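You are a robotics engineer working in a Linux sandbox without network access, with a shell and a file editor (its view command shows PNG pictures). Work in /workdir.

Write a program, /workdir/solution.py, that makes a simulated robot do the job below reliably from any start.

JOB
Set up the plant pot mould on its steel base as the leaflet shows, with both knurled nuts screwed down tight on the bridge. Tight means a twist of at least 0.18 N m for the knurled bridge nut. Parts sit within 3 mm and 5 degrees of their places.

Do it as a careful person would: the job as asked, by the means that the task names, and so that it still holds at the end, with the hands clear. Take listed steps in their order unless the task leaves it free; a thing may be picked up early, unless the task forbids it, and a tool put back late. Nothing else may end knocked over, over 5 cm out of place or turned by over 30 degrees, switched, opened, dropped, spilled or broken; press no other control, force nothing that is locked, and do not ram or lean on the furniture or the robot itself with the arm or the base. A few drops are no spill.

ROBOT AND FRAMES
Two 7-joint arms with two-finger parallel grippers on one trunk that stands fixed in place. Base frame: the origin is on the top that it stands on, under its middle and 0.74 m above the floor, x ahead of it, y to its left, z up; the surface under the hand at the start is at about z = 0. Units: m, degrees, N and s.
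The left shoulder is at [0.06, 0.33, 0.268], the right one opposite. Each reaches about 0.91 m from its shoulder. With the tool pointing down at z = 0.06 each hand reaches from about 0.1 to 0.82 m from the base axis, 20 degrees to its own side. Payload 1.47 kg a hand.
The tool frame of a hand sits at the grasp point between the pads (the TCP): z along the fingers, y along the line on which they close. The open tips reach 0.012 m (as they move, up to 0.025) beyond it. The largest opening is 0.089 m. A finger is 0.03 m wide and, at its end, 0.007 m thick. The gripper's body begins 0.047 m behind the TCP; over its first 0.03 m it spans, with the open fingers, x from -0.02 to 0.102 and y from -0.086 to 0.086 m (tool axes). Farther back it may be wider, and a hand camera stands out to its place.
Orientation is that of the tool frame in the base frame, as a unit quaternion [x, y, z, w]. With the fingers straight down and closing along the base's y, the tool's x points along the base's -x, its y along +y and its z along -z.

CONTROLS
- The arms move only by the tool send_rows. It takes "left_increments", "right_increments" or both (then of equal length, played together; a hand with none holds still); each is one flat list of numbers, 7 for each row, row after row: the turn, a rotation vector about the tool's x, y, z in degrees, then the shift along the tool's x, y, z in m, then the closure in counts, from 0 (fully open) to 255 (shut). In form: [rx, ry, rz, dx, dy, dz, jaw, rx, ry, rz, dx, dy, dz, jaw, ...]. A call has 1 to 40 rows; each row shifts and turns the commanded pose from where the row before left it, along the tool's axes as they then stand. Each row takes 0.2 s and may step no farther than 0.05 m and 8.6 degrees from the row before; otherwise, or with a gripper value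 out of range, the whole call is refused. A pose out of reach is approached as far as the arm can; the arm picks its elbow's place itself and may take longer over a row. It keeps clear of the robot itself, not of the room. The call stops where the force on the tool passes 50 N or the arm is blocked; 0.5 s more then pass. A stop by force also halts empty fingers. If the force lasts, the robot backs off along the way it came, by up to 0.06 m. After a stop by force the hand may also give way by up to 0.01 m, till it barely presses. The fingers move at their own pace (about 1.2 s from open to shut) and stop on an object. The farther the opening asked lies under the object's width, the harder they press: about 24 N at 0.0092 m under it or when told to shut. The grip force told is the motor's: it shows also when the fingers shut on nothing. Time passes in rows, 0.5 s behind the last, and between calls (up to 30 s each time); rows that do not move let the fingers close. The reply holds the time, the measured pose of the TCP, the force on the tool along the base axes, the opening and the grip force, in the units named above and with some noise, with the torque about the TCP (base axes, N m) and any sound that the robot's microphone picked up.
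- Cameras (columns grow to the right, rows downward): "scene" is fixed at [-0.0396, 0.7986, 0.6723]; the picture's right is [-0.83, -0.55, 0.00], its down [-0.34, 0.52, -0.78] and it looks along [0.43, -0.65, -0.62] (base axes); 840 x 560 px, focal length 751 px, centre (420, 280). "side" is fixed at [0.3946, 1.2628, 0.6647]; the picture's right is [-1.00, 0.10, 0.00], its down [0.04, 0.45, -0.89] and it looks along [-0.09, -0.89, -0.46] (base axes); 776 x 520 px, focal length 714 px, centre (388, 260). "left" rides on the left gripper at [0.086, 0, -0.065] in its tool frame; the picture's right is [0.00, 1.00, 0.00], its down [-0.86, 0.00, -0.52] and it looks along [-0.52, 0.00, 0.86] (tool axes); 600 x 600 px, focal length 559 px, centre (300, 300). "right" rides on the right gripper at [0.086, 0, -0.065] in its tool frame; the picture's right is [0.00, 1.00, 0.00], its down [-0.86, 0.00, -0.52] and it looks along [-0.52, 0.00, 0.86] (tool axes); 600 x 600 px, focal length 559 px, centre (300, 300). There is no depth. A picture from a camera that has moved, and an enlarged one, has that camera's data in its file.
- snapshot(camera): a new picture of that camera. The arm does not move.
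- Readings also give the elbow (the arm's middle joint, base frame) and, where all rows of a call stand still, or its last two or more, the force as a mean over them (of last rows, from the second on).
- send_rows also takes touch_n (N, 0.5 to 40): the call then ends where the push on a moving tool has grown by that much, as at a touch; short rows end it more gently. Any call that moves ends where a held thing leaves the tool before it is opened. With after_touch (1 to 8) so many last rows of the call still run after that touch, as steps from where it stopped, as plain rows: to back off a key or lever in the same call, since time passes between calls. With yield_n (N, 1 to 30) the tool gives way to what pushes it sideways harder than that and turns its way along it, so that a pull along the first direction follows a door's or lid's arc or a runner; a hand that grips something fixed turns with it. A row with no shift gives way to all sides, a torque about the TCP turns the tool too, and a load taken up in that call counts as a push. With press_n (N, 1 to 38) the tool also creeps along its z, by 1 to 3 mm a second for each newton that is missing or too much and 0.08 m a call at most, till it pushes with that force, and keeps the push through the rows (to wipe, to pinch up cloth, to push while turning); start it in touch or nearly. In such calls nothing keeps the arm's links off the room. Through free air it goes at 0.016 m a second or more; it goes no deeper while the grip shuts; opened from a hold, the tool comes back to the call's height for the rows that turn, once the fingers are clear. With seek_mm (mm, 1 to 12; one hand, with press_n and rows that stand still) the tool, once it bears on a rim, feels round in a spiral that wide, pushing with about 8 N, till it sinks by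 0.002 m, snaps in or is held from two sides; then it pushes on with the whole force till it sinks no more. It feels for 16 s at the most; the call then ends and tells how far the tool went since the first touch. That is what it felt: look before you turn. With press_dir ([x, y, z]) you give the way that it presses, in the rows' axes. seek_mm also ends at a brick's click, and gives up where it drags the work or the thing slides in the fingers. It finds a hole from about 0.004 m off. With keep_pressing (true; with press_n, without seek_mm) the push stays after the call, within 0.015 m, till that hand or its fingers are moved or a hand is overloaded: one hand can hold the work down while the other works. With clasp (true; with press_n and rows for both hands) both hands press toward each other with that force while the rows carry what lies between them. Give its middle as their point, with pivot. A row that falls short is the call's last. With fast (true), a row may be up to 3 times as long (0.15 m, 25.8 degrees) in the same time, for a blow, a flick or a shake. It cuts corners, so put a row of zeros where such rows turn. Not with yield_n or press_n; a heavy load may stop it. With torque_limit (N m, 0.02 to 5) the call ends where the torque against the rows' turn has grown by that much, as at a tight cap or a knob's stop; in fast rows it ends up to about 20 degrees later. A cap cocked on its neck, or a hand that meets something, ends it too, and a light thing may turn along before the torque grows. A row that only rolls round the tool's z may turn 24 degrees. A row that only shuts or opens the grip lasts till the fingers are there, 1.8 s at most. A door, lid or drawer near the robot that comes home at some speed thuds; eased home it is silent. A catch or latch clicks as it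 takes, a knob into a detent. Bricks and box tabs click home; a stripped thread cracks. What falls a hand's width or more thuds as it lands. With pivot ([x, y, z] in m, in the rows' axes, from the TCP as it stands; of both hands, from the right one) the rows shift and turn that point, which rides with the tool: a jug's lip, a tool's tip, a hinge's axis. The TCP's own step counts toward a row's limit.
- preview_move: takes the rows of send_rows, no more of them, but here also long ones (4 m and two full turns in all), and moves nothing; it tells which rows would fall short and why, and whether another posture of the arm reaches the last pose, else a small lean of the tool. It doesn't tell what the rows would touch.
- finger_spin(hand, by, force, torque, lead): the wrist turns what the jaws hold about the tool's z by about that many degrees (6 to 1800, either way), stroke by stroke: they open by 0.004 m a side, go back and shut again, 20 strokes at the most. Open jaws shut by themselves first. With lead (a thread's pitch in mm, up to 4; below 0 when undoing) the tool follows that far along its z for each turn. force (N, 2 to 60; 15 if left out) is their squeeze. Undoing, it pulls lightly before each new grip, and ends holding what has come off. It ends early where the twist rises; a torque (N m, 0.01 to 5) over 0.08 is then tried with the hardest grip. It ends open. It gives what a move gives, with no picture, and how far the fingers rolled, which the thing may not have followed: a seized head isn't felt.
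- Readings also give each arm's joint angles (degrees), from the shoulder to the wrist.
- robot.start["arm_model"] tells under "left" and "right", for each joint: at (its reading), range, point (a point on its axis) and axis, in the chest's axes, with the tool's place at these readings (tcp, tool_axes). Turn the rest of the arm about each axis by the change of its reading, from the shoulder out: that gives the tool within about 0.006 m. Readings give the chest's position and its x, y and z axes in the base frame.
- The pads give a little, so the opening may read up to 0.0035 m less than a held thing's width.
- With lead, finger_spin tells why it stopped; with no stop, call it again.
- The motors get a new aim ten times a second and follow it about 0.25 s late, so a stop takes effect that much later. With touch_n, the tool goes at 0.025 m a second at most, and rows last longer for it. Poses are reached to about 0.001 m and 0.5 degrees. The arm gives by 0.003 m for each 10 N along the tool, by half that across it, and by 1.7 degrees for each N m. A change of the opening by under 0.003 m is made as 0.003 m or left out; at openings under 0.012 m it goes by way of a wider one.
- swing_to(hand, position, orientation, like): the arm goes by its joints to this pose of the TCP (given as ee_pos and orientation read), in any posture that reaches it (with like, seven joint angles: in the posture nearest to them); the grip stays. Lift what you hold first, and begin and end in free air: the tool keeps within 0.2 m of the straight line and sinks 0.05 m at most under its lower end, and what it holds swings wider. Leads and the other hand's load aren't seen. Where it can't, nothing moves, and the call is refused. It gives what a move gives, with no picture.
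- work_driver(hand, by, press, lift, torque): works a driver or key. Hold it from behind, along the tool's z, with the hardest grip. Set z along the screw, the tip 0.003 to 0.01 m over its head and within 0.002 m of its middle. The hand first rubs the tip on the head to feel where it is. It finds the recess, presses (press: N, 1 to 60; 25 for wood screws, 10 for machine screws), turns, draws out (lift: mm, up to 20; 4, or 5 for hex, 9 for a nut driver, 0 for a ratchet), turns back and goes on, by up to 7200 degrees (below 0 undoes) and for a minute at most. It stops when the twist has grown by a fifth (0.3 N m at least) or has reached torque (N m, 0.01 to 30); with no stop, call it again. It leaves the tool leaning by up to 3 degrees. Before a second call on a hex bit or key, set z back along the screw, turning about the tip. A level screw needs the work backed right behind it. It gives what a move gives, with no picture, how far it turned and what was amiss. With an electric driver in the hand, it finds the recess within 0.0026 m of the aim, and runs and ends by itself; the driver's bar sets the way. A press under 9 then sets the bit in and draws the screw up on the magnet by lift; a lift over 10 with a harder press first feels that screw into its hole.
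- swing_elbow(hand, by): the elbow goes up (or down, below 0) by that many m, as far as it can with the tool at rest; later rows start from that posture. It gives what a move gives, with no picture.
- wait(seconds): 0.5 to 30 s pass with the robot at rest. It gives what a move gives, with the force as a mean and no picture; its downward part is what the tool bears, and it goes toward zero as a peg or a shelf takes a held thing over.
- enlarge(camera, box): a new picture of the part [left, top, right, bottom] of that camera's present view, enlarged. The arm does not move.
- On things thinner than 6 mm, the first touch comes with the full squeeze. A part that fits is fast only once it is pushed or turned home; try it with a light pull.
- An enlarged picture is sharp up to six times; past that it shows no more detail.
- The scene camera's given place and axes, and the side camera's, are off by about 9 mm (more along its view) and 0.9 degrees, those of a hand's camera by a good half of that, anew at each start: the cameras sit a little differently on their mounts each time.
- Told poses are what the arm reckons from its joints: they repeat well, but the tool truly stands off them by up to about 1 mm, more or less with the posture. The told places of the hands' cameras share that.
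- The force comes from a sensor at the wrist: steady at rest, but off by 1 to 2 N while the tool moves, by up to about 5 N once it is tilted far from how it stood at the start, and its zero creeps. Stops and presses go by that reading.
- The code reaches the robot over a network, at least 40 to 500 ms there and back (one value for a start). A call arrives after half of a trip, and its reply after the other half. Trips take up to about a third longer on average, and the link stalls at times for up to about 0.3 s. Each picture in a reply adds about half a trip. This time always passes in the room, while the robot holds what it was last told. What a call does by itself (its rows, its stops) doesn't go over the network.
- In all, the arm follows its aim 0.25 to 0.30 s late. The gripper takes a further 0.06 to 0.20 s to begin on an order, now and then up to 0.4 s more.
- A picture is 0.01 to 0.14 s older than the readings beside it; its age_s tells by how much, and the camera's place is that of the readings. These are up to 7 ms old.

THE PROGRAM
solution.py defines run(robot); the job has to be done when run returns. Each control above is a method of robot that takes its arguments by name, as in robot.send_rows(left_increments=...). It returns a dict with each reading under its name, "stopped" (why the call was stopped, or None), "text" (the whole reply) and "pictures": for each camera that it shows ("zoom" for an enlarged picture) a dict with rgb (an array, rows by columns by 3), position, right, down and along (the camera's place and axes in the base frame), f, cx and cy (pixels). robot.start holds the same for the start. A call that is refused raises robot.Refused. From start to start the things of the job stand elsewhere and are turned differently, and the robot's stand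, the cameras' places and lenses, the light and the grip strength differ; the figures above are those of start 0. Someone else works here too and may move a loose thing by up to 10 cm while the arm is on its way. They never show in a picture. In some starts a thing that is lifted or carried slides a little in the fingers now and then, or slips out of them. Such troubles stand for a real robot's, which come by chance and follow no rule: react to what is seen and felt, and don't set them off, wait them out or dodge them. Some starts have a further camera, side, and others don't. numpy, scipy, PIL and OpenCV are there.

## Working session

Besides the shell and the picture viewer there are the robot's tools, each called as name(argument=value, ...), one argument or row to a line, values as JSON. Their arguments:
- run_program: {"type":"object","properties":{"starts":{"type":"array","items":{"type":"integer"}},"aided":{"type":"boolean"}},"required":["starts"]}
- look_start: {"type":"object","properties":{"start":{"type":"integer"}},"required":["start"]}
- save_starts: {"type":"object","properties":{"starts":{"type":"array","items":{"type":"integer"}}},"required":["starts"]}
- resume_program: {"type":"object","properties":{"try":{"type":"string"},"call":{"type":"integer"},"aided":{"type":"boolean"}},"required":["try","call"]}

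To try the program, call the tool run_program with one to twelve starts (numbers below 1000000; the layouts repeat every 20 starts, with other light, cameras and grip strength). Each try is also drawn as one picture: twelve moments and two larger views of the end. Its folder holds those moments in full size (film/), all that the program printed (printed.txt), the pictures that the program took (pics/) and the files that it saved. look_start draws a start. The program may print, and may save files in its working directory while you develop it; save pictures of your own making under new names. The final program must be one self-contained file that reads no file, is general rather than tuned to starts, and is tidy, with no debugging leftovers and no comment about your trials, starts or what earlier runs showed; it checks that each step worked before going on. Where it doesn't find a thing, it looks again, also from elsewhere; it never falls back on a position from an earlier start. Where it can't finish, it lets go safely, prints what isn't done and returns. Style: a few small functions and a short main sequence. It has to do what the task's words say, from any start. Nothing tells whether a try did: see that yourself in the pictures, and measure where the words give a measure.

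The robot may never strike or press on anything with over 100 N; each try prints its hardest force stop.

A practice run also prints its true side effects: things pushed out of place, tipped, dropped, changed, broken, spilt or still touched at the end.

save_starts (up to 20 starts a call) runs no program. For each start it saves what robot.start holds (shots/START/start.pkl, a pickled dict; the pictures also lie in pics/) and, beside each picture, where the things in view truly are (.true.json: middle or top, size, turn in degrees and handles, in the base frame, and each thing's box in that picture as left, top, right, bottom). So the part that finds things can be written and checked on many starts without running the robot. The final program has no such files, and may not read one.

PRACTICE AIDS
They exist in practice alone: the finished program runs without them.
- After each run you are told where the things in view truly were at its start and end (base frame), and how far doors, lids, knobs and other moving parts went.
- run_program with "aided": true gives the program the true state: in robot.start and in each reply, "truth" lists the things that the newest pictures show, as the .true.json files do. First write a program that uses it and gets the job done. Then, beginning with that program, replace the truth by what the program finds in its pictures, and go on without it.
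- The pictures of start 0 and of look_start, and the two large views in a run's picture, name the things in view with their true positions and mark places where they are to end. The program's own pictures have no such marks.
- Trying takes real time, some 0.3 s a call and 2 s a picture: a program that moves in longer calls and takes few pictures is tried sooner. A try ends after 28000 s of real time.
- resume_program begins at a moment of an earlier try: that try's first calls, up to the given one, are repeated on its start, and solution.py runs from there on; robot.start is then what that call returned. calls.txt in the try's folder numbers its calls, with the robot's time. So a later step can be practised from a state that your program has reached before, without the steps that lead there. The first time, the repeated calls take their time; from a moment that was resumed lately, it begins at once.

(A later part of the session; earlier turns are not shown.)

```bash
cd /workdir; cat src/a_geometry.py src/b_vision.py
```

```text
"""Set up the plant pot mould: halves, collar, core and bridge onto the base, then both nuts tight.

Each part is found by fitting its known outline to the hand cameras' pictures. Poses are 4 x 4
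matrices in metres; the outlines of the parts are written in millimetres.
"""
import functools
import itertools

import cv2
import numpy as np
from numpy.linalg import inv, norm
from scipy.linalg import eigh
from scipy.spatial import ConvexHull
from scipy.spatial.transform import Rotation

MM = 0.001
BOARD = 0.009           # the board's thickness
WIDEST = 0.0888         # opening of the fingers


class Trouble(Exception):
    """A step did not work out."""


# ---------------------------------------------------------------- poses

def pose(place=(0, 0, 0), turn=(0, 0, 0)):
    T = np.eye(4)
    T[:3, :3] = cv2.Rodrigues(np.radians(np.array(turn, float)))[0]
    T[:3, 3] = place
    return T


def spin(degrees):
    return pose(turn=(0, 0, degrees))


def rise(height):
    return pose((0, 0, height))


def apply(T, points):
    return np.asarray(points) @ T[:3, :3].T + T[:3, 3]


def turn_of(T):
    return Rotation.from_matrix(T[:3, :3]).as_rotvec(degrees=True)


def tilt_of(T):
    return np.degrees(np.arccos(np.clip(T[2, 2], -1, 1)))


def at_height(T, z):
    return rise(z - T[2, 3]) @ T


def yaw_of(T):
    return np.degrees(np.arctan2(T[1, 0] - T[0, 1], T[0, 0] + T[1, 1]))


def upright(T):
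    return pose(T[:3, 3]) @ spin(yaw_of(T))


def blend(A, B, part):
    """The pose that part of the way from A to B."""
    change = inv(A) @ B
    return A @ pose(change[:3, 3] * part, turn_of(change) * part)


def distance(A, B):
    return norm(A[:3, 3] - B[:3, 3])


DOWN = pose(turn=(0, 180, 0))


# ---------------------------------------------------------------- shapes

def rect(x0, x1, y0, y1, z):
    return [(x0, y0, z), (x1, y0, z), (x1, y1, z), (x0, y1, z)]


def circle(x, z, r, n=16):
    a = np.arange(n) * 2 * np.pi / n
    return np.c_[x + r * np.cos(a), r * np.sin(a), np.full(n, z)]


class Shape:
    """Convex solids, which hide and obstruct, a cloud of points that fills them, and the edges that show."""

    def __init__(self):
        self.solids, self.cones = [], []
        self.corners, self.cloud, self.points, self.tangents = np.zeros((4, 0, 3))

    def solid(self, *outlines):
        corners = np.vstack(outlines) * MM
        planes = np.unique(ConvexHull(corners).equations.round(6), axis=0)
        ticks = [np.linspace(a + MM, b - MM, min(round((b - a) / 0.005) + 2, 25))
                 for a, b in zip(corners.min(0), corners.max(0))]
        points = np.reshape(np.meshgrid(*ticks), (3, -1)).T
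        self.cloud = np.r_[self.cloud, corners, points[(points @ planes[:, :3].T + planes[:, 3]).max(1) < 0]]
        self.corners = np.r_[self.corners, corners]
        self.solids.append(planes)
        return self

    def box(self, x0, x1, y0, y1, z0, z1):
        return self.solid(rect(x0, x1, y0, y1, z0), rect(x0, x1, y0, y1, z1))

    def cone(self, x, z0, r0, z1, r1):
        self.cones.append(np.array([x, z0, r0, z1, r1]) * MM)
        return self.solid(circle(x, z0, r0), circle(x, z1, r1))

    def line(self, corners, closed=True, spacing=4):
        corners = np.array(corners, float)
        for a, b in list(zip(corners, np.roll(corners, -1, 0)))[:None if closed else -1]:
            n = max(2, round(norm(b - a) / spacing))
            self._add(a + np.outer((np.arange(n) + 1) / (n + 1), b - a), np.tile((b - a) / norm(b - a), (n, 1)))

    def ring(self, x, z, r, n=12):
        self._add(circle(x, z, r, n), np.roll(circle(0, 0, 1, n), -n // 4, 0))

    def _add(self, points, tangents):
        self.points, self.tangents = np.r_[self.points, points * MM], np.r_[self.tangents, tangents]

    def edges(self, eye):
        """The edge points that can be seen from eye, with the round parts' flanks, and their directions."""
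        points, tangents = [self.points], [self.tangents]
        for x, z0, r0, z1, r1 in self.cones:
            away = eye[:2] - (x, 0)
            spread = np.arccos(np.clip((r0 + (r1 - r0) * (eye[2] - z0) / (z1 - z0)) / norm(away), -1, 1))
            steps = np.linspace(0.15, 0.85, max(2, round((z1 - z0) / 0.003)))[:, None]
            for a in np.arctan2(away[1], away[0]) + np.array([spread, -spread]) if spread > 0.3 else ():
                low, high = (np.array([x + r * np.cos(a), r * np.sin(a), z]) for r, z in ((r0, z0), (r1, z1)))
                points.append(low + steps * (high - low))
                tangents.append(np.tile((high - low) / norm(high - low), (len(steps), 1)))
        points, tangents = np.vstack(points), np.vstack(tangents)
        seen = ~self.hides(points, eye, -0.3 * MM)
        return points[seen], tangents[seen]

    def hides(self, points, eye, margin):
        """Which of the points lie behind a solid."""
        hidden = np.zeros(len(points), bool)
        for planes in self.solids:
            rate = (eye - points) @ planes[:, :3].T + 1e-12
            t = (margin - points @ planes[:, :3].T - planes[:, 3]) / rate
            hidden |= np.where(rate < 0, t, 0).max(1).clip(0) < np.where(rate > 0, t, 1).min(1).clip(None, 1)
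        return hidden

    def gaps(self, points):
        """How far at least each point is from the solids; below zero inside."""
        return np.min([(points @ planes[:, :3].T + planes[:, 3]).max(1) for planes in self.solids], axis=0)

    def lowest(self, T):
        return apply(T, self.corners)[:, 2].min()

    def join(self, other, T):
        """Take on another shape, which stands at T in this one's frame, with some of its edges."""
        self.solids += [planes @ inv(T) for planes in other.solids]
        self.cloud = np.r_[self.cloud, apply(T, other.cloud)]
        self._add(apply(T, other.points[::3]) / MM, other.tangents[::3] @ T[:3, :3].T)


def base_shape():
    s = Shape().box(-100, 100, -52, 52, 0, 10).cone(0, 10, 5, 20, 5).cone(0, 20.5, 3, 29, 3)
    s.line(rect(-100, 100, -52, 52, 13.9), spacing=6)
    s.line(rect(-100, 100, -52, 52, 0.3), spacing=10)
    s.line(rect(-34.6, 34.6, -38.6, 38.6, 14), spacing=6)
    s.line(rect(-32.6, 32.6, -36.6, 36.6, 12), spacing=8)
    for k in (1, -1):
        s.solid(rect(k * 34.6, k * 100, -52, 52, 14), rect(k * 32.6, k * 100, -52, 52, 12),
                rect(k * 32.6, k * 100, -52, 52, 0))
        s.solid(rect(-100, 100, k * 38.6, k * 52, 14), rect(-100, 100, k * 36.6, k * 52, 12),
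                rect(-100, 100, k * 36.6, k * 52, 0))
        s.cone(k * 75, 14, 7, 87.3, 7).cone(k * 75, 88, 4, 106.5, 4)
        s.ring(k * 75, 14, 7)
        s.ring(k * 75, 87.3, 7)
        s.ring(k * 75, 108, 3)
    return s


def half_shape():
    def outside(x, y, z):
        return [(x, 0, z), (x, y, z), (0, y, z), (-x, y, z), (-x, 0, z)]

    def inside(z):
        return circle(0, z, 18.4 + 0.08 * z, 8)[:5]
    s = Shape().box(-32, 32, 0, 36, 0, 6)
    lower = [inside(6), outside(32, 36, 1), outside(32, 36, 34)]
    upper = [inside(56), outside(29, 33, 34), outside(29, 33, 54), outside(27, 31, 56)]
    for outlines, i in itertools.product((lower, upper), range(4)):
        s.solid(inside(34)[i:i + 2], *(outline[i:i + 2] for outline in outlines))
    for outline in lower + upper:
        s.line(outline, closed=False)
    for k in (1, -1):
        s.line([(k * x, 0, z) for x, z in ((6, 6), (18.9, 6), (22.9, 56), (27, 56))], closed=False)
        s.line([(k * 6, 0, 0), (k * 32, 0, 0), (k * 32, 0, 34)], closed=False)
        for x, y, z0, z1 in ((32, 36, 1, 34), (29, 33, 34, 54), (29, 0, 34, 54)):
            s.line([(k * x, y, z0), (k * x, y, z1)], closed=False)
    return s


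def collar_shape():
    s = Shape()
    for z, chamfer in ((1, 0), (15, 16)):
        for x, y, height in ((37, 41, z), (29.4, 33.5, z), (30.5, 34.7, chamfer)):
            s.line(rect(-x, x, -y, y, height))
    for k in (1, -1):
        s.solid(*(rect(k * 29.4, k * 37, -41, 41, z) for z in (1, 15)), *(rect(k * 30.5, k * 36, -40, 40, z) for z in (0, 16)))
        s.solid(*(rect(-37, 37, k * 33.5, k * 41, z) for z in (1, 15)), *(rect(-36, 36, k * 34.7, k * 40, z) for z in (0, 16)))
        s.box(k * 37, k * 58, -10, 10, 1, 15)
        for z in (1, 15):
            s.line([(k * 37, 10, z), (k * 58, 10, z), (k * 58, -10, z), (k * 37, -10, z)], closed=False)
    return s


def core_shape():
    s = Shape().cone(0, 1, 14.1, 45.8, 18).cone(0, 45.8, 8, 65.4, 8).cone(0, 65.7, 4, 80.5, 4)
    for z, r, n in ((1, 14.1, 24), (45.8, 18, 32), (45.8, 8, 12), (65.4, 8, 16), (80.5, 4, 8), (82, 2.5, 8)):
        s.ring(0, z, r, n)
    return s


def bridge_shape():
    s = Shape().solid(*(rect(-92 + c, 92 - c, c - 12, 12 - c, z) for z, c in ((0, 1), (1, 0), (11, 0), (12, 1))))
    for z, face in ((1, 0), (11, 12)):
        s.line(rect(-92, 92, -12, 12, z), spacing=5)
        for x in (-75, 0, 75):
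            s.ring(x, face, 6.6)
    return s


def nut_shape():
    s = Shape().cone(0, 3, 14, 12.6, 14)
    s.solid(circle(0, 0, 5.5), circle(0, 3, 13.5), circle(0, 12.6, 13.5), circle(0, 14, 12.8))
    for z, r in ((0, 5), (0.7, 4.3), (3, 14), (12.6, 14), (14, 12.8), (13.3, 4.3), (14, 5)):
        s.ring(0, z, r, 32 if r == 14 else 16)
    return s


def board_shape():
    """The board's top, with the bridge's two rests and the room that the leaflet behind it may take."""
    s = Shape().box(65, 115, 45, 55, 0, 10).box(65, 115, -55, -45, 0, 10)
    s.solid(rect(180, 210, -300, 400, -9), rect(375, 405, -300, 400, 260))
    s.line(rect(-170, 170, -400, 400, 0), spacing=15)
    return s


def tip_reach(gap):
    """How far the fingertips stand beyond the TCP at this opening."""
    return np.sqrt(0.055 ** 2 - (gap / 2 - 0.0095) ** 2) - 0.0305


def opening_for(width):
    return min(width + 14 * MM, WIDEST)


def fingers_shape(gap):
    s, g, tip = Shape(), gap / MM / 2, tip_reach(gap) / MM
    for k in (1, -1):
        s.box(-15, 15, k * g, k * (g + 7), tip - 41, tip).box(-8, 8, k * g, k * (g + 14), tip - 41, tip - 8)
        s.box(-14, 14, k * g, k * (g + 17), tip - 60, tip - 35)
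        s.solid(rect(-7, 7, k * g, k * (g + 17), tip - 38), rect(-7, 7, k * g, k * (g + 52), tip - 66),
                rect(-7, 7, k * g, k * (g + 45), tip - 90))
    return s


@functools.cache
def hand_shape(gap):
    """The fingers, the gripper's body and its camera."""
    s = fingers_shape(gap).box(-24, 24, -54, 54, -80, -47).box(-56, 32, -54, 54, -200, -80).cone(0, -290, 45, -200, 45)
    return s.box(30, 110, -13, 13, -110, -62)


# ---------------------------------------------------------------- seeing

def axes_of(picture):
    return Rotation.from_matrix(np.c_[picture["right"], picture["down"], picture["along"]]).as_matrix()


class View:
    """One picture by a hand's camera."""

    def __init__(self, picture, arm):
        self.arm, self.tool, self.fingers = arm, arm.pose, fingers_shape(arm.gap)
        self.frame = pose(arm.pose[:3, 3])      # the camera's told axes, at the TCP
        self.frame[:3, :3] = axes_of(picture)
        self.focus, self.centre = picture["f"], np.array([picture["cx"], picture["cy"]]) - 0.5
        smooth = cv2.GaussianBlur(picture["rgb"].astype(np.float32), (0, 0), 1.0)
        self.colours = smooth / np.median(smooth[:400], axis=(0, 1))
        self.image = self.colours @ np.float32([[0.3, 0.4, 0.3], [1.5, -1.5, 0], [0, -1.5, 1.5]]).T    # shade and hue
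        self.maps = {}

    @property
    def camera(self):
        return self.frame @ self.arm.mount

    def pixels(self, points):
        seen = apply(inv(self.camera), points)
        return seen[..., :2] / seen[..., 2:].clip(0.01) * self.focus + self.centre

    def scale(self, T):
        """Pixels to the metre at T."""
        return self.focus / distance(self.camera, T)

    def shows(self, points):
        """Which of the points lie in the picture and not behind the fingers."""
        to_tool = inv(self.tool)
        behind = self.fingers.hides(apply(to_tool, points), apply(to_tool, self.camera[:3, 3]), MM)
        return (abs(self.pixels(points) - self.centre) < self.centre - 6).all(1) & ~behind

    def outline(self, shape, T, others=None):
        """Edge points of a shape at T and the edges' normals in the picture; given the other things, only those seen."""
        eye = self.camera[:3, 3]
        points, tangents = shape.edges(apply(inv(T), eye))
        points, tangents = apply(T, points), tangents @ T[:3, :3].T
        if others is not None:
            seen = self.shows(points)
            for other in others:
                seen &= ~other.shape.hides(apply(inv(other.pose), points), apply(inv(other.pose), eye), -0.3 * MM)
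            points, tangents = points[seen], tangents[seen]
        along = self.pixels(points + tangents * MM) - self.pixels(points)
        return points, along[:, ::-1] * (1, -1) / (norm(along, axis=1, keepdims=True) + 1e-9)

    def ridges(self, spread):
        """For eight directions, how surely an edge across that direction lies within spread pixels."""
        if spread not in self.maps:
            dx, dy = (cv2.Sobel(self.image, -1, *order, scale=1 / 8) for order in ((1, 0), (0, 1)))
            slopes = np.array([norm(dx * np.cos(a) + dy * np.sin(a), axis=2) for a in np.arange(8) * np.pi / 8])
            soft = np.array([cv2.blur(slope, (9, 9)) for slope in slopes])
            strength = (slopes - np.maximum(2 * np.roll(slopes, 4, 0), soft) - 0.002).clip(0)
            disc = cv2.getStructuringElement(cv2.MORPH_ELLIPSE, (2 * spread + 1,) * 2)
            self.maps[spread] = np.array([cv2.blur(cv2.dilate(s / (s + 0.006), disc), (spread + 1 | 1,) * 2)
                                          for s in strength.astype(np.float32)])
        return self.maps[spread]

    def tint(self, colour):
        """How well each pixel suits a colour."""
        if colour not in self.maps:
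            r, g, b = np.moveaxis(np.log((self.colours + 0.2) / 1.2), 2, 0)
            grey = 0.22 - np.maximum(abs(r - g), abs(b - g))
            suits = {"pink": np.minimum(r - g - 0.2, b - g + 0.08), "blue": b - r - 0.25,
                     "brass": np.minimum(r - b - 0.3, g - b - 0.15), "dark": np.minimum(grey, -0.15 - g),
                     "white": np.minimum(grey, g + 0.05), "any": np.ones_like(g)}[colour]
            self.maps[colour] = (0.5 + suits / 0.1).clip(0, 1)
        return self.maps[colour]

    def near(self, colour, points):
        """Which of the points have the colour around them in the picture."""
        size = round(0.07 * self.scale(pose(points.mean(0))))
        around = cv2.blur(self.tint(colour).astype(np.float32), (size, size))
        return cv2.remap(around, self.pixels(points)[None].astype(np.float32), None, cv2.INTER_NEAREST)[0] > 0.05

    def rate(self, thing, T, shifts, spread, others=None):
        """How well the thing, at T moved by each of the shifts, explains the picture: from 0 to 1."""
        def mean_of(maps, layers, points, unseen):
            u, v = np.moveaxis(self.pixels(points + shifts[:, None]).round().astype(int), 2, 0)
            inside = (np.minimum(u, v) >= 0) & (u < maps.shape[2]) & (v < maps.shape[1])
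            return np.where(inside, maps[layers, v * inside, u * inside], unseen).sum(1) / (len(points) + 1)
        points, normals = self.outline(thing.shape, T, others)
        some = slice(None, None, len(points) // 90 + 1)
        layers = np.round(np.arctan2(normals[some, 1], normals[some, 0]) * 8 / np.pi).astype(int) % 8
        rating = mean_of(self.ridges(max(1, round(spread * self.scale(T)))), layers, points[some], 0.2)
        if others is None and thing.colour != "any":
            rating *= mean_of(self.tint(thing.colour)[None], 0, apply(T, thing.body), 0.5)
        return rating

    def colour_share(self, thing, T, others):
        """How much of what should be seen of a thing at T has its colour."""
        points, eye = apply(T, thing.body), self.camera[:3, 3]
        seen = self.shows(points)
        for other in others:
            seen &= ~other.shape.hides(apply(inv(other.pose), points), apply(inv(other.pose), eye), 0)
        u, v = self.pixels(points[seen]).astype(int).T
        return min(1, (self.tint(thing.colour)[v, u].sum() + 1) / (0.6 * len(u) + 1))

    def offsets(self, points, normals, reach):
        """How many pixels along its normal the likeliest edge lies from each point, and how strong it is."""
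        steps = np.arange(-reach - 4.5, reach + 4.6, 0.5)
        across = self.pixels(points)[:, None] + steps[:, None] * normals[:, None]
        along = normals[:, None, ::-1] * (1, -1)
        profile = np.mean([cv2.remap(self.image, (across + k * along).astype(np.float32), None, cv2.INTER_CUBIC,
                                     borderMode=cv2.BORDER_REPLICATE) for k in (-3, -1.5, 0, 1.5, 3)], axis=0)
        slope = norm(profile[:, 2:] - profile[:, :-2], axis=2)
        a, b, c, steps = slope[:, 6:-8], slope[:, 7:-7], slope[:, 8:-6], steps[8:-8]
        sharp = ((b > a) & (b >= c)) * (b - np.minimum(slope[:, :-14], slope[:, 14:])).clip(0)
        best = np.arange(len(points)), (sharp / (sharp + 0.05) * np.exp(-(steps / reach) ** 2)).argmax(1)
        a, b, c, sharp = a[best], b[best], c[best], sharp[best]
        return steps[best[1]] + 0.25 * (a - c) / np.minimum(a - 2 * b + c, -1e-9) * (sharp > 0), sharp

    def matches(self, shape, T, reach, others):
        """Seen edge points of a shape at T, each with its offset in pixels, its weight and d offset / d point."""
        points, normals = self.outline(shape, T, others)
        if not len(points):
            return points, np.zeros(0), np.zeros(0), points
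        reach = max(2.0, reach * self.scale(T))
        offsets, strength = self.offsets(points, normals, reach)
        weights = strength ** 2 / (strength ** 2 + 0.02 ** 2) / (1 + (3 * offsets / reach) ** 2) ** 2
        rates = np.transpose([((self.pixels(points + 1e-5 * e) - self.pixels(points)) * normals).sum(1) / 1e-5
                              for e in np.eye(3)])
        return points, offsets, weights, rates


def twist_rates(frame, points, rates):
    """How the points' offsets change as they shift (m) and turn (degrees) with a frame, in its own axes."""
    return np.c_[rates @ frame[:3, :3], np.radians(np.cross(points - frame[:3, 3], rates)) @ frame[:3, :3]]


def twist_of(T):
    return np.r_[T[:3, 3], turn_of(T)]


def fit(views, shape, expected, leeway, others=(), reach=2 * MM, pivot=np.eye(4)):
    """Refine a pose till the shape's edges lie on those of the views.

    leeway is how far it may well lie from the expected pose: three shifts (mm) and three turns of the pivot.
    Also gives the share of the edges that agree, in the direction in which the fewest do.
    """
    frame, stiffness = expected @ pivot, 1 / np.square(np.multiply(leeway, (MM, MM, MM, 1, 1, 1)))
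    for reach in np.geomspace(reach, MM, 10):
        H, g = np.diag(stiffness), -stiffness * twist_of(inv(expected @ pivot) @ frame)
        agreeing, seen = np.eye(2), 2 * np.eye(2)
        for view in views:
            points, offsets, weights, rates = view.matches(shape, frame @ inv(pivot), reach, others)
            across = rates[:, :2] / norm(rates[:, :2], axis=1, keepdims=True).clip(1e-9)
            agreeing, seen = agreeing + across.T * (weights > 0.2) @ across, seen + across.T @ across
            J = twist_rates(frame, points, rates)
            weights = weights / (2 + 0.3 * norm(rates * MM, axis=1) ** 2)      # neighbours share their errors
            H, g = H + J.T * weights @ J, g + J.T * weights @ offsets
        step = np.linalg.solve(H, g)
        frame = frame @ pose(step[:3], step[3:])
    return frame @ inv(pivot), eigh(agreeing, seen)[0][0]


def grid(reach, step, axes=np.eye(3)[:2]):
    """Shifts along two axes, up to reach either way."""
    ticks = [np.arange(-r, r + step / 2, step) for r in np.broadcast_to(reach, 2)]
    return np.array(list(itertools.product(*ticks))) @ axes


def best_of(views, thing, poses, shifts, step, others=None, favour=1):
    """The best rating of these poses under these shifts, and its pose."""
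    ratings = np.array([sum(view.rate(thing, T, shifts, step / 2, others) for view in views) for T in poses]) * favour
    turn, shift = np.unravel_index(ratings.argmax(), ratings.shape)
    return ratings.max(), pose(shifts[shift]) @ poses[turn]


def scan(view, thing, stances, middle, reach, step=5 * MM):
    """Where a thing may rest in one of these stances within reach of a point, as (rating, pose)."""
    patches = np.ceil(np.broadcast_to(reach, 2) / 0.05).astype(int)
    shifts, found = grid(reach / patches, step), []
    for patch in np.ndindex(*patches):
        T = pose((*middle + reach * ((2 * np.array(patch) + 1) / patches - 1), thing.levels[0]))
        places = apply(T, shifts + (0, 0, thing.middle[2]))
        likely = shifts[view.shows(places) & view.near(thing.colour, places)]
        if len(likely):
            found += [best_of([view], thing, [T @ stance], likely, step) for stance in stances]
    return found


def leading(found, count):
    """The best few of (rating, pose, ...), no two of them much the same."""
    kept = []
    for option in sorted(found, key=lambda option: -option[0]):
        if len(kept) < count and all(distance(option[1], k[1]) > 0.01 or norm(option[1] - k[1]) > 0.6
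                                     or option[2:] != k[2:] for k in kept):
            kept.append(option)
    return kept


def ground_under(T, others):
    """The frame in which a thing at T stands upright: over the base, which may lean, it is the base's."""
    bases = [other.pose for other in others if other.name == "base"]
    return next((B @ rise(-BOARD) for B in bases if (abs((inv(B) @ T)[:2, 3]) < (0.1, 0.052)).all()), np.eye(4))


def sharpen(view, thing, T, others):
    """The best pose close to T, in steps of a millimetre, at one of the heights and leans at which the thing may rest."""
    turns = np.linspace(-0.75, 0.75, 7) * thing.yaws.step if len(thing.yaws) > 1 else [0]
    ground, options = ground_under(T, others), []
    local = inv(ground) @ T
    ray = apply(local, thing.middle) - apply(inv(ground), view.camera[:3, 3])
    for level, lean in itertools.product(thing.levels, thing.leans):
        if abs(level - local[2, 3]) < 0.022:
            resting = ground @ pose(local[:3, 3] + ray / ray[2] * (level - local[2, 3]), (0, lean, 0))
            poses = [resting @ spin(yaw_of(local) + turn) for turn in turns]
            rating, best = best_of([view], thing, poses, grid(6 * MM, MM), MM, others)
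            options.append((rating * (1 if level == thing.levels[0] and not lean else 0.93), best))
    return max(options, key=lambda option: option[0], default=(0, T))[1]


def at_rest(thing, T, others):
    """The nearest pose to T in which a thing can stand."""
    ground = ground_under(T, others)
    local = inv(ground) @ T
    level = min(thing.levels, key=lambda level: abs(level - local[2, 3]))
    return ground @ at_height(local if any(thing.leans) else upright(local), level)


def settle(view, thing, T, others):
    """How well the thing suits the view near T, and its pose there."""
    still = fit([view], thing.shape, at_rest(thing, T, others), [0.5, 0.5, 0.5, 0.3, 0.3, 0.3], others)
    moved = fit([view], thing.shape, sharpen(view, thing, T, others), [3, 3, 0.7, 0.7, 0.7, 3], others)
    T, share = still if still[1] > moved[1] - 0.05 else moved
    return share * view.colour_share(thing, T, others), T


def climb(views, thing, T):
    """Turn and shift a rough pose, in ever smaller steps, toward a better rating."""
    cube = np.array(list(itertools.product((-1, 0, 1), repeat=3)))
    levers = norm(np.cross(thing.shape.corners[:, None] - thing.middle, np.eye(3)), axis=2).max(0)
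    ways = cube if len(thing.yaws) > 1 else cube[cube[:, 2] == 0]
    for step in np.array((6, 6, 6, 4, 4, 2)) * MM:
        turns = [T @ pose(thing.middle, turn) @ pose(-thing.middle) for turn in ways * np.degrees(step / levers)]
        T = best_of(views, thing, turns, cube * step / 2, step)[1]
    return T


def lie_of(views, thing, place, others):
    """How well a thing suits views from several sides, whichever way up it lies near a place, and its pose."""
    shifts = np.vstack([grid(0.024, 0.006) + (0, 0, z) for z in (0, BOARD, 2 * BOARD)])
    options = []
    for stances in thing.falls:
        for _, T in leading([best_of(views, thing, [pose((*place, 0)) @ S], shifts, 0.006) for S in stances], 3):
            T, share = fit(views, thing.shape, climb(views, thing, T), [5, 5, 5, 10, 10, 10], others, 3 * MM)
            quality = share * np.mean([view.colour_share(thing, T, others) for view in views])
            afloat = min(abs(thing.shape.lowest(T) - level) for level in thing.levels)
            options.append((quality * (1 + np.exp(-(afloat / 0.0015) ** 2)), quality, T))
    return max(options, key=lambda option: option[0])[1:]


def in_hand(view, part, grasp, others):
    """How a held part lies in the fingers, in which it may have slid or swung: the tool's pose in its frame."""
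    swings = [view.tool @ pose((0, 0, 0.015), (0, a, 0)) @ rise(-0.015) @ inv(grasp) for a in range(-24, 25, 3)]
    slides = grid(0.012, MM, view.tool[:3, [0, 2]].T)
    favour = 1 - 0.004 * abs(np.arange(-24, 25, 3))[:, None] - 5 * norm(slides, axis=1)
    slid = best_of([view], part, swings, slides, MM, others, favour)[1]
    still = fit([view], part.shape, view.tool @ inv(grasp), [0.7, 0.5, 0.4, 0.3, 0.5, 0.3], others, pivot=grasp)
    moved = fit([view], part.shape, slid, [2, 0.5, 2, 0.3, 3, 0.3], others, pivot=grasp)
    T, share = still if still[1] > moved[1] - 0.05 else moved
    if share < 0.3:
        raise Trouble(f"the {part.name} can't be made out in the fingers")
    return inv(T) @ view.tool
```

```bash
cd /workdir; cat src/c_arm.py; sed -n 1,300p src/d_task.py
```

```text
# ---------------------------------------------------------------- arms

WALL = -0.5             # the right arm keeps this side of the wall beside it
TRAVEL = 0.27           # height of an empty hand between places
CARRY = 0.145           # height of a carried part's underside: just over the base's studs


class Arm:
    def __init__(self, robot, side):
        self.robot, self.side, self.model = robot, side, robot.start["arm_model"][side]
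        self.chest = np.array(robot.start["chest position"])
        self.shoulder = self.chest + self.model["point"][0]
        self.load = self.grasp = self.width = None      # the part held, the tool's pose in it, and the grip's width
        self.closure, self.calibrated = 0, False
        self.read(robot.start)
        self.aim = self.pose
        picture = robot.start["pictures"][side]
        self.mount = pose((picture["position"] - self.pose[:3, 3]) @ axes_of(picture))      # the camera's, in a view's frame

    def read(self, reply):
        self.pose = pose(reply[self.side + "_ee_pos"])
        self.pose[:3, :3] = Rotation.from_quat(reply[self.side + "_orientation"]).as_matrix()
        self.gap = reply[self.side + "_finger_gap"]
        self.joints = np.array(reply[self.side + "_joint angles"])
        if self.load and self.gap < self.width - 4 * MM:
            lost, self.load, self.aim = self.load, None, self.pose
            lost.pose = None
            self.release()
            raise Trouble(f"the {lost.name} isn't in the fingers")
        return reply

    def forward(self, joints):
        """The tool's pose, and a point and the axis of each joint, at these joint angles."""
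        T, points, axes = pose(self.chest), [], []
        for point, axis, angle in zip(self.model["point"], np.array(self.model["axis"]), joints - self.model["at"]):
            points.append(apply(T, point))
            axes.append(T[:3, :3] @ axis)
            T = T @ pose(point, axis * angle) @ pose(np.negative(point))
        tool = pose(self.model["tcp"])
        tool[:3, :3] = np.transpose(self.model["tool_axes"])
        return T @ tool, np.array(points), np.array(axes)

    def radius(self, T):
        return norm(T[:2, 3] - self.shoulder[:2])

    def posture(self, T):
        """Joint angles for the tool pose T with the elbow up and tucked in; None where there are none."""
        x, y = T[:2, 3] - self.shoulder[:2]
        bearing = np.degrees(np.arctan2(y, x)) * np.sign(self.model["axis"][0][2])
        for swivel in (0, 15, 30, 45, 60):
            joints = np.array([bearing - swivel, 0, swivel, 110, 0, 70, 0.0])
            now, _, axes = self.forward(joints)
            joints[6] = turn_of(T @ inv(now)) @ axes[6]
            for _ in range(25):
                now, points, axes = self.forward(joints)
                miss = np.r_[T[:3, 3] - now[:3, 3], 0.3 * np.radians(turn_of(T @ inv(now)))]
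                if norm(miss) < 0.3 * MM:
                    break
                J = np.c_[np.cross(axes, now[:3, 3] - points), 0.3 * axes].T * (1, 1, 0, 1, 1, 1, 1)
                step = np.linalg.solve(J.T @ J + 1e-4 * np.eye(7), J.T @ miss)
                joints += np.degrees(step * min(1, 0.4 / abs(step).max()))
            joints[6] = (joints[6] + 180) % 360 - 180
            if norm(miss) >= 0.3 * MM or not 28 < joints[3] < 179.5 or joints[5] < 15 or abs(joints[6]) > 172:
                return None
            housing = points[3][1] - 0.113 * abs(axes[3][1]) - 0.045 * norm(axes[3][[0, 2]])
            if housing > WALL + 0.035:
                return joints
        return None

    def joints_for(self, T):
        joints = self.posture(T)
        if joints is None:
            raise Trouble(f"the {self.side} arm can't reach {T[:3, 3].round(3)}")
        return joints

    def swing(self, T):
        joints = self.joints_for(T)
        try:
            reply = self.read(self.robot.swing_to(hand=self.side, position=T[:3, 3].tolist(), like=joints.tolist(),
                                                  orientation=Rotation.from_matrix(T[:3, :3]).as_quat().tolist()))
        except self.robot.Refused as why:
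            raise Trouble(f"the {self.side} arm can't swing to {T[:3, 3].round(3)}: {why}") from None
        self.aim = self.pose if reply["stopped"] else T
        if reply["stopped"]:
            raise Trouble(reply["stopped"])

    def send(self, rows, **options):
        return self.read(self.robot.send_rows(**{self.side + "_increments": [float(v) for v in rows]}, **options))

    def move(self, T, step=0.03, **options):
        """Go straight to T; returns why the move was stopped, or None."""
        change = inv(self.aim) @ T
        shift, turn = change[:3, 3], turn_of(change)
        n = int(np.clip(np.ceil(max(norm(shift) / step, norm(turn) / 8)), 1, 40))
        rows = [v for i in range(n) for v in (*turn / n, *apply(pose(turn=-turn * i / n), shift / n), self.closure)]
        stopped = self.send(rows, **options)["stopped"]
        if stopped and "row's line" in stopped:
            part = (inv(self.aim) @ self.pose)[:3, 3] @ shift / max(shift @ shift, 1e-12)
            self.aim = blend(self.aim, T, part)
        else:
            self.aim = self.pose if stopped or "press_n" in options or distance(self.pose, T) > 4 * MM else T
        return stopped

    def set_gap(self, gap):
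        self.closure = round(255 * np.clip(1 - gap / WIDEST, 0, 1))
        self.send([0] * 6 + [self.closure])

    def take(self, part, grasp, width):
        self.load, self.grasp, self.width, part.taken_at = part, grasp, width, part.pose
        self.set_gap(0)
        if self.gap > width + 4 * MM:
            self.release()
            raise Trouble(f"the fingers sit askew on the {part.name}")

    def release(self):
        """Let go and draw back from what was held."""
        if self.load:
            self.load.pose, self.load = self.pose @ inv(self.grasp), None
        if self.closure == 255:
            self.set_gap(opening_for(self.gap))
        self.move(self.aim @ rise(-0.04), step=0.008)

    def look(self):
        self.read(self.robot.wait(seconds=0.5))
        self.aim = self.pose
        return View(self.robot.snapshot(camera=self.side)["pictures"][self.side], self)

    def over(self, radius, bearing, height):
        """The tool's pose at a radius and bearing from the shoulder, with the camera on the far side."""
        return pose((*self.shoulder[:2], 0)) @ spin(bearing) @ pose((radius, 0, height)) @ spin(180) @ DOWN

    def facing(self, T, nearest=0.0):
        """The same for the place of T, or as near to it as that radius allows."""
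        x, y = T[:2, 3] - self.shoulder[:2]
        return self.over(max(np.hypot(x, y), nearest), np.degrees(np.arctan2(y, x)), T[2, 3])

    def clear(self, T):
        """The tool's pose above T at which nothing is in the way."""
        if self.load:
            return rise(CARRY - self.load.shape.lowest(T @ inv(self.grasp))) @ T
        return at_height(T, TRAVEL)

    def lift(self):
        if self.aim[2, 3] < self.clear(self.aim)[2, 3] - 0.005:
            self.move(self.clear(self.aim), step=0.02)

    def carry(self, T):
        """Take the load to T at an even height and pace, turning the way that the joints can."""
        start, change = self.joints, self.joints_for(T) - self.joints
        stages = int(abs(change).max() // 60) + 1 + (norm(self.aim - T) > 0.1)
        for goal in [self.clear(self.forward(start + change * n / stages)[0]) for n in range(1, stages)] + [T]:
            if self.move(goal, step=0.02):
                raise Trouble(f"the {self.side} arm was stopped on its way")

    def lower(self, T, step=0.02, touch=8):
        """Go to T by feel; returns by how much a touch, or the arm's reach, kept the tool short of it."""
        self.move(T, step, touch_n=touch)
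        return 0 if self.aim is T else distance(self.pose, T)


# ---------------------------------------------------------------- the parts

THREAD = 0.007          # how far a nut goes down its stud
ROUND = range(0, 360, 30)


def seat(x, z, yaws):
    """A place on the base, as all the poses that are the same to its part."""
    return [pose((x * MM, 0, z * MM)) @ spin(yaw) for yaw in yaws]


SEATS = {"half": [seat(0, 10, [0]), seat(0, 10, [180])], "collar": [seat(0, 44, (0, 180))],
         "core": [seat(0, 22, ROUND)], "bridge": [seat(0, 88, (0, 180))],
         "nut": [seat(75, 100, ROUND), seat(-75, 100, ROUND)]}

# The offsets from its seat (mm) at which a part's aim is checked on its way in.
WAY_IN = {"half": [(0, 4, 126), (0, 4, 64), (0, 3, 8)], "collar": [(0, 0, 92), (0, 0, 30)],
          "core": [(0, 0, 114), (0, 0, 50), (0, 0, 14)], "bridge": [(0, 35, 48), (0, 0, 27)],
          "nut": [(0, 0, 36), (0, 0, 14)]}


# How a part may come to rest when it is dropped, as turns about its x and y.
FALLS = {"half": [(90, 0), (-90, 0), (0, 90), (0, -90), (180, 0)], "collar": [(20, 0), (0, 20)], "core": [(90, 0)],
         "bridge": [(45, 0), (90, 0)], "nut": [(45, 0), (90, 0), (135, 0), (180, 0)]}

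# Where else it can be gripped then: a point between the pads, the turns that bring y onto the closing line, the width.
ALONG_X, ALONG_Y, ALONG_Z = [(0, 0, 90), (0, 0, -90)], [(0, 0, 0), (0, 0, 180)], [(90, 0, 0), (-90, 0, 0)]
ACROSS = [(0, 0, yaw) for yaw in ROUND]
GRIPS = {"half": [((0, 18, 26), ALONG_X, 64), ((26, 18, 26), ALONG_Y, 36), ((-26, 18, 26), ALONG_Y, 36)],
         "collar": [((0, 0, 8), ALONG_Y, 82), ((46, 0, 8), ALONG_Y, 20), ((-46, 0, 8), ALONG_Y, 20)],
         "core": [((0, 0, 42), ACROSS, 36)], "nut": [((0, 0, 7), ACROSS, 28)],
         "bridge": [((x, 0, 7), ALONG_Y, 24) for x in (0, 35, -35)] + [((20, y, 6), ALONG_Z, 12) for y in (6, -6)]}


class Thing:
    """What a thing looks like and how it is held: the fingertips' place and gap (mm), and the hand's yaws."""

    def __init__(self, name, shape, colour, yaws, spot=(0, 0, 0), width=30, holds=(), levels=(BOARD, 0)):
        self.name, self.shape, self.colour, self.yaws = name, shape, colour, yaws
        self.width, self.leans, self.pose, self.taken_at = width * MM, [0], None, None
        self.levels = list(levels) + [BOARD + seats[0][2, 3] for seats in SEATS.get(name, ())[:1]]
        self.grasps = [pose(np.array(spot) * MM) @ rise(tip_reach(self.width)) @ spin(yaw) @ DOWN for yaw in holds]
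        inside = shape.cloud[shape.gaps(shape.cloud) < -0.9 * MM]
        self.middle, self.body = inside.mean(0), np.random.default_rng(0).permutation(inside)[:30]
        self.falls = [[self.resting(spin(yaw) @ pose(turn=(*fall, 0))) for yaw in range(0, 360, yaws.step)]
                      for fall in [(0, 0)] + FALLS.get(name, [])]

    def resting(self, T):
        """The thing turned like T, at rest on the plane z = 0 with its middle over the origin."""
        return pose((*-apply(T, self.middle)[:2], -self.shape.lowest(T))) @ T

    def keep_way_round(self):
        """From now on, don't look for it with its two ends swapped."""
        yaw = round(yaw_of(self.pose))
        self.yaws = range(yaw - 40, yaw + 41, self.yaws.step)


def the_parts():
    """The loose parts in the leaflet's order."""
    def half():
        return Thing("half", half_shape(), "pink", range(0, 360, 10), (0, 20, 36), 58, (90, 270))

    def nut():
        return Thing("nut", nut_shape(), "brass", range(0, 1, 30), (0, 0, 2.5), 28, ROUND, (BOARD, 0, BOARD + 0.1 + THREAD))
    return [half(), half(),
            Thing("collar", collar_shape(), "blue", range(0, 180, 6), (0, 0, 3), 82, (0, 180)),
            Thing("core", core_shape(), "white", range(0, 1, 10), (0, 0, 48), 16, ROUND),
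            Thing("bridge", bridge_shape(), "dark", range(0, 180, 4), (0, 0, 2), 24, (0, 180), (BOARD + 0.01, BOARD, 0)),
            nut(), nut()]


# ---------------------------------------------------------------- the work place

class Bench:
    """The two arms and where everything stands."""

    def __init__(self, robot):
        self.arms = [Arm(robot, "left"), Arm(robot, "right")]
        self.board = Thing("board", board_shape(), "any", range(0, 1, 360))
        self.base = Thing("base", base_shape(), "any", range(0, 180, 4), (0, 0, 11.5), 10, range(45, 360, 90), [BOARD])
        self.base.leans = (0, -1.5, -3, -4.5)      # it may hang over the board's near edge
        self.loose, self.seats = the_parts(), {name: list(seats) for name, seats in SEATS.items()}
        columns = [((0, 0), 45, 0)] + [(arm.shoulder[:2], 65, 0) for arm in self.arms]
        columns += [(arm.shoulder[:2] - (0, 0.07 * np.sign(arm.shoulder[1])), 50, 210) for arm in self.arms]
        wall = grid(0.3, 0.02, np.eye(3)[::2]) + (0.3, WALL, 0.3)
        self.fixed = np.vstack([wall] + [circle(0, z, r, 32) * MM + (*foot, 0)
                                         for foot, r, low in columns for z in range(low, 350, 20)])
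        self.errand, self.setbacks = None, []       # the arm and pose last gone for, and those that ended in trouble

    def others(self, thing):
        return [t for t in [self.base] + self.loose if t is not thing and t.pose is not None]

    def obstacles(self, thing):
        return np.vstack([apply(t.pose, t.shape.cloud) for t in self.others(thing) + [self.board]] + [self.fixed])

    def handy(self, T, spare=0.0):
        """Whether T lies well within the reach of both hands."""
        return all(0.255 + spare < arm.radius(T) < 0.61 - spare for arm in self.arms)

    def over_floor(self, points):
        """How high the lowest of the points is over the board, or over the table beside it."""
        x, y, z = apply(inv(self.board.pose), points).T
        return (z + BOARD * ((abs(x) > 0.173) | (abs(y) > 0.403))).min()

    def free_spot(self, thing, stances, near, room, suits):
        """The spot on the board nearest to a pose that suits and leaves the thing room; a handy one if there is any."""
        obstacles = self.obstacles(thing)
        spots = [pose(apply(self.board.pose, shift)) for shift in grid((0.12, 0.3), 0.01)]
        for spot in sorted(spots, key=lambda spot: distance(spot, near) + (not self.handy(spot, 0.01))):
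            around = obstacles[norm(obstacles - spot[:3, 3], axis=1) < 0.2]
            for T in (spot @ stance for stance in stances):
                if thing.shape.gaps(apply(inv(T), around)).min(initial=1) > room and suits(T):
                    return T
        raise Trouble(f"there is no room for the {thing.name}")

    def park(self, arm, room_for=None):
        """Stand an arm aside: the left one turns outward unless the other is or has to come close to its foot."""
        right = [T for T in (self.arms[1].aim, room_for) if T is not None]
        outward = arm.side == "left" and min(map(arm.radius, right)) > 0.29
        T = arm.over(0.37, 35, 0.33) if outward else arm.over(0.45 if arm.side == "left" else 0.37, 0, 0.33)
        if distance(arm.aim, T) > 0.01:
            arm.lift()
            arm.swing(T)

    def go_to(self, arm, T):
        """Bring a hand to a pose that is clear of everything, with the other arm out of its way."""
        self.errand = arm, T
        self.park(self.arms[arm is self.arms[0]], T)
        arm.lift()
        (arm.carry if arm.load else arm.swing)(T)

    def burden(self, arm, T, thing, rolls=(0,), width=None):
        """How awkward it is to hold a thing at the tool pose T and roll it; infinite where it can't be done."""
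        hand = hand_shape(opening_for(width or thing.width))
        cramped = arm.radius(T @ rise(-0.2)) < 0.21 or arm.side == "left" and T[1, 3] < -0.15
        if cramped or arm.radius(T) > 0.675 or self.over_floor(apply(T, hand.cloud)) < 1.5 * MM:
            return np.inf
        joints = arm.posture(T)
        if joints is None or joints[6] + max(rolls) > 172 or arm.posture(at_height(T, TRAVEL)) is None:
            return np.inf
        obstacles, wrist = self.obstacles(thing), arm.forward(joints)[1][5]
        around = apply(inv(T), obstacles)
        around = around[norm(around[:, :2], axis=1) < 0.13]
        room = min(wrist[2] - 0.09, norm(obstacles[obstacles[:, 2] < 0.13] - wrist, axis=1).min() - 0.07,
                   *(hand.gaps(apply(spin(-roll), around)).min(initial=1) for roll in rolls))
        squeeze = np.inf if room < MM else 4 * max(0, 1 - room / 0.012)
        doubt = sum(4 / (1 + norm(turn_of(inv(T) @ F)) / 15) for other, F in self.setbacks
                    if other is arm and norm((T - F)[:2, 3]) < 0.05)
        return ((arm.radius(T @ rise(-0.2)) - 0.42) / 0.2) ** 2 + (joints[6] / 140) ** 4 + squeeze + doubt

    def best_seat(self, arm, part, grasp):
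        """The least awkward free seat for a part held like this: (burden, pose on the base)."""
        rolls = (0, 45, 90) if part.name == "nut" else (0,)
        return min(((self.burden(arm, self.base.pose @ T @ grasp, part, rolls), T)
                    for seats in self.seats[part.name] for T in seats), key=lambda option: option[0])

    def nearest_seat(self, part):
        """The number of the free seat that a part lies nearest to, that seat, and the part's pose in it."""
        return min(((n, T, inv(self.base.pose @ T) @ part.pose) for n, seats in enumerate(self.seats[part.name])
                    for T in seats), key=lambda option: norm(option[2] - np.eye(4)))

    def seated(self, part):
        """Whether a part is in a seat, or a nut on its way there."""
        error = self.nearest_seat(part)[2]
        return norm(error[:2, 3]) < 8 * MM and abs(error[2, 3]) < THREAD + 4 * MM and tilt_of(error) < 5

    def stands(self, part):
        error = inv(at_rest(part, part.pose, self.others(part))) @ part.pose
        return abs(error[2, 3]) < 4 * MM and tilt_of(error) < 5


# ---------------------------------------------------------------- finding things

CLEAR, PLAUSIBLE = 0.33, 0.27      # how well a thing has to suit a view: anywhere, and where it is expected
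WORK_PLACE = np.array([(0.34, 0.1), (0.2, 0.5)])      # its middle, and how far it extends either way
TABLE = np.array([(0.3, 0.075), (0.275, 0.575)])        # the same for where a dropped part may get to
GLANCES = (0, 40, -40)  # turns of the hand for one look at the work place after another


def overview(bench, arm, turn):
    """Pictures of this arm's side of the work place."""
    for y in (0.42, 0.18) if arm.side == "left" else (-0.15, 0.06):
        bench.go_to(arm, pose((0.47, y, 0.33)) @ spin(180 + turn) @ DOWN)
        if arm.closure and not arm.load:
            arm.set_gap(WIDEST)
        yield arm.look()


def look_round(bench, arm, part, T):
    """Pictures from three sides, as the hand rolls about the tool pose T."""
    bench.go_to(arm, at_height(T @ spin(-120), max(T[2, 3], TRAVEL)))
    arm.set_gap(opening_for(part.width))
    for roll in (-120, 0, 120):
        if arm.move(T @ spin(roll)):
            raise Trouble(f"the hand was stopped over the {part.name}")
        yield arm.look()


def candidates(bench, thing, views, stances, middle, reach):
    """Likely places for a thing that nothing else has taken, as (rating, pose, view)."""
    taken = [apply(other.pose, other.middle) for other in bench.others(thing)]
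    return [(rating, T, view) for view in views for rating, T in scan(view, thing, stances, middle, reach)
            if rating > 0.3 and all(norm(apply(T, thing.middle) - place) > 0.025 for place in taken)]


def confirm(bench, thing, found):
    """Take the best of the (rating, pose, view) for an upright thing's pose, if it bears a closer look."""
    tried = [(*settle(view, thing, T, bench.others(thing)), rating) for rating, T, view in found]
    quality, T, _ = max(tried, key=lambda t: t[0] * t[2], default=(0, None, 0))
    if quality > CLEAR:
        thing.pose = T
    return quality > CLEAR


def guess(thing, views, poses):
    return [(0.8, T, view) for T in poses for view in views if view.shows(apply(T, thing.body)).mean() > 0.7]


def find(bench, thing, views, middle, reach, poses=()):
    """Search the views for an upright thing within reach of a point and at the given poses; tells whether it is there."""
    found = candidates(bench, thing, views, [spin(yaw) for yaw in thing.yaws], middle, reach)
    return confirm(bench, thing, leading(found, 6) + guess(thing, views, poses))


def examine(bench, part, T):
    """See from close by whether a part is near T, and how it lies."""
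    place, looks = pose(apply(T, part.middle)), []
    for arm, slant, away in itertools.product(bench.arms, (0, 20, -20, -40), (0.13, 0.06)[:1 + (part.name == "nut")]):
        T = arm.facing(place) @ pose(turn=(0, slant, 0)) @ rise(-away)
        cost = np.inf if arm.load else bench.burden(arm, T, part, range(-120, 121, 30))
        looks.append((cost + abs(slant) / 10 + away * 100, arm, T))
    cost, arm, T = min(looks, key=lambda look: look[0])
    part.pose = None
    if cost < np.inf:
        quality, T = lie_of(list(look_round(bench, arm, part, T)), part, place[:2, 3], bench.others(part))
        if part.name in ("collar", "bridge") and tilt_of(T) > 90:      # these are the same either way up
            T = T @ pose(part.middle, (180, 0, 0)) @ pose(-part.middle)
        part.pose = T if quality > PLAUSIBLE else None
    return part.pose is not None


def search(bench, part, views):
    """Find a loose part. One that isn't seen standing, or of a kind that has been handled, may have fallen over."""
    seats = [bench.base.pose @ seats[0] for seats in bench.seats[part.name]] if part is bench.loose[0] else []
    if find(bench, part, views, *WORK_PLACE, seats):
        handled = any(other.name == part.name and other.taken_at is not None for other in bench.loose)
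        if not handled or bench.seated(part) or examine(bench, part, part.pose):
            return True
    found, places = candidates(bench, part, views, sum(part.falls, []), *TABLE), []
    for _, T, _ in sorted(found, key=lambda option: -option[0]):
        if all(distance(T, place) > 0.07 for place in places):
            places.append(T)
    return any(examine(bench, part, T) for T in places[:3])


def locate(bench, view, thing):
    """Bring a thing's pose up to date."""
    quality, T = settle(view, thing, thing.pose, bench.others(thing))
    if quality < PLAUSIBLE:
        raise Trouble(f"the {thing.name} isn't where it was")
    thing.pose = T


def calibrate(bench, arm):
    """Learn how a camera truly sits: seen from three sides, a part's mean place lies on the tool's axis."""
    part = the_parts()[0]
    part.levels = [BOARD + z * MM for z in (0, -5, 5, -10, 10, -15, 15)]      # its distance is not known yet
    if not any(find(bench, part, [view], np.array((0.33, view.tool[1, 3])), 0.24)
               for turn in GLANCES for view in overview(bench, arm, turn)):
        raise Trouble(f"the {arm.side} camera sees no mould half")
    middle = arm.facing(part.pose, 0.25)
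    seen, true, views = [], [], []
    for height in (0.3, 0.15):
        for view in look_round(bench, arm, part, at_height(middle, height)):
            if not find(bench, part, [view], middle[:2, 3], 0.05):
                raise Trouble("the half isn't where it was")
            for _ in range(2):
                part.pose = fit([view], part.shape, part.pose, [20, 20, 20, 1, 1, 5])[0]
            part.keep_way_round()
            views.append(view)
            seen.append((inv(view.camera) @ part.pose)[:3, 3])
        centre = (*np.mean([view.tool[:2, 3] for view in views[-3:]], axis=0), BOARD)
        true += [apply(inv(view.frame), centre) for view in views[-3:]]
    seen_means, true_means = (np.reshape(points, (2, 3, 3)).mean(1) for points in (seen, true))
    axis = np.cross(*((far - near) / norm(far - near) for far, near in (seen_means, true_means)))
    mount = pose(true_means[1], np.degrees(axis)) @ pose(-seen_means[1])
    places = np.array([apply(view.frame @ mount, point) for view, point in zip(views, seen)])
    if np.ptp(places[:, :2], axis=0).max() > 2.5 * MM:
        raise Trouble(f"the {arm.side} camera's pictures disagree")
    arm.mount, arm.calibrated = mount, True


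def survey(bench):
    """Find the board, the base and all loose parts but a held one; looks again from elsewhere where need be."""
    rounds = ([view for arm in bench.arms for view in overview(bench, arm, turn)] for turn in GLANCES)
    views, board, base = next(rounds), bench.board, bench.base
    poses = [pose((*WORK_PLACE[0], BOARD)) @ spin(a) for a in range(-6, 7, 2)]
    T = best_of(views, board, poses, grid((0.08, 0.2), 0.008), 0.008)[1]
```

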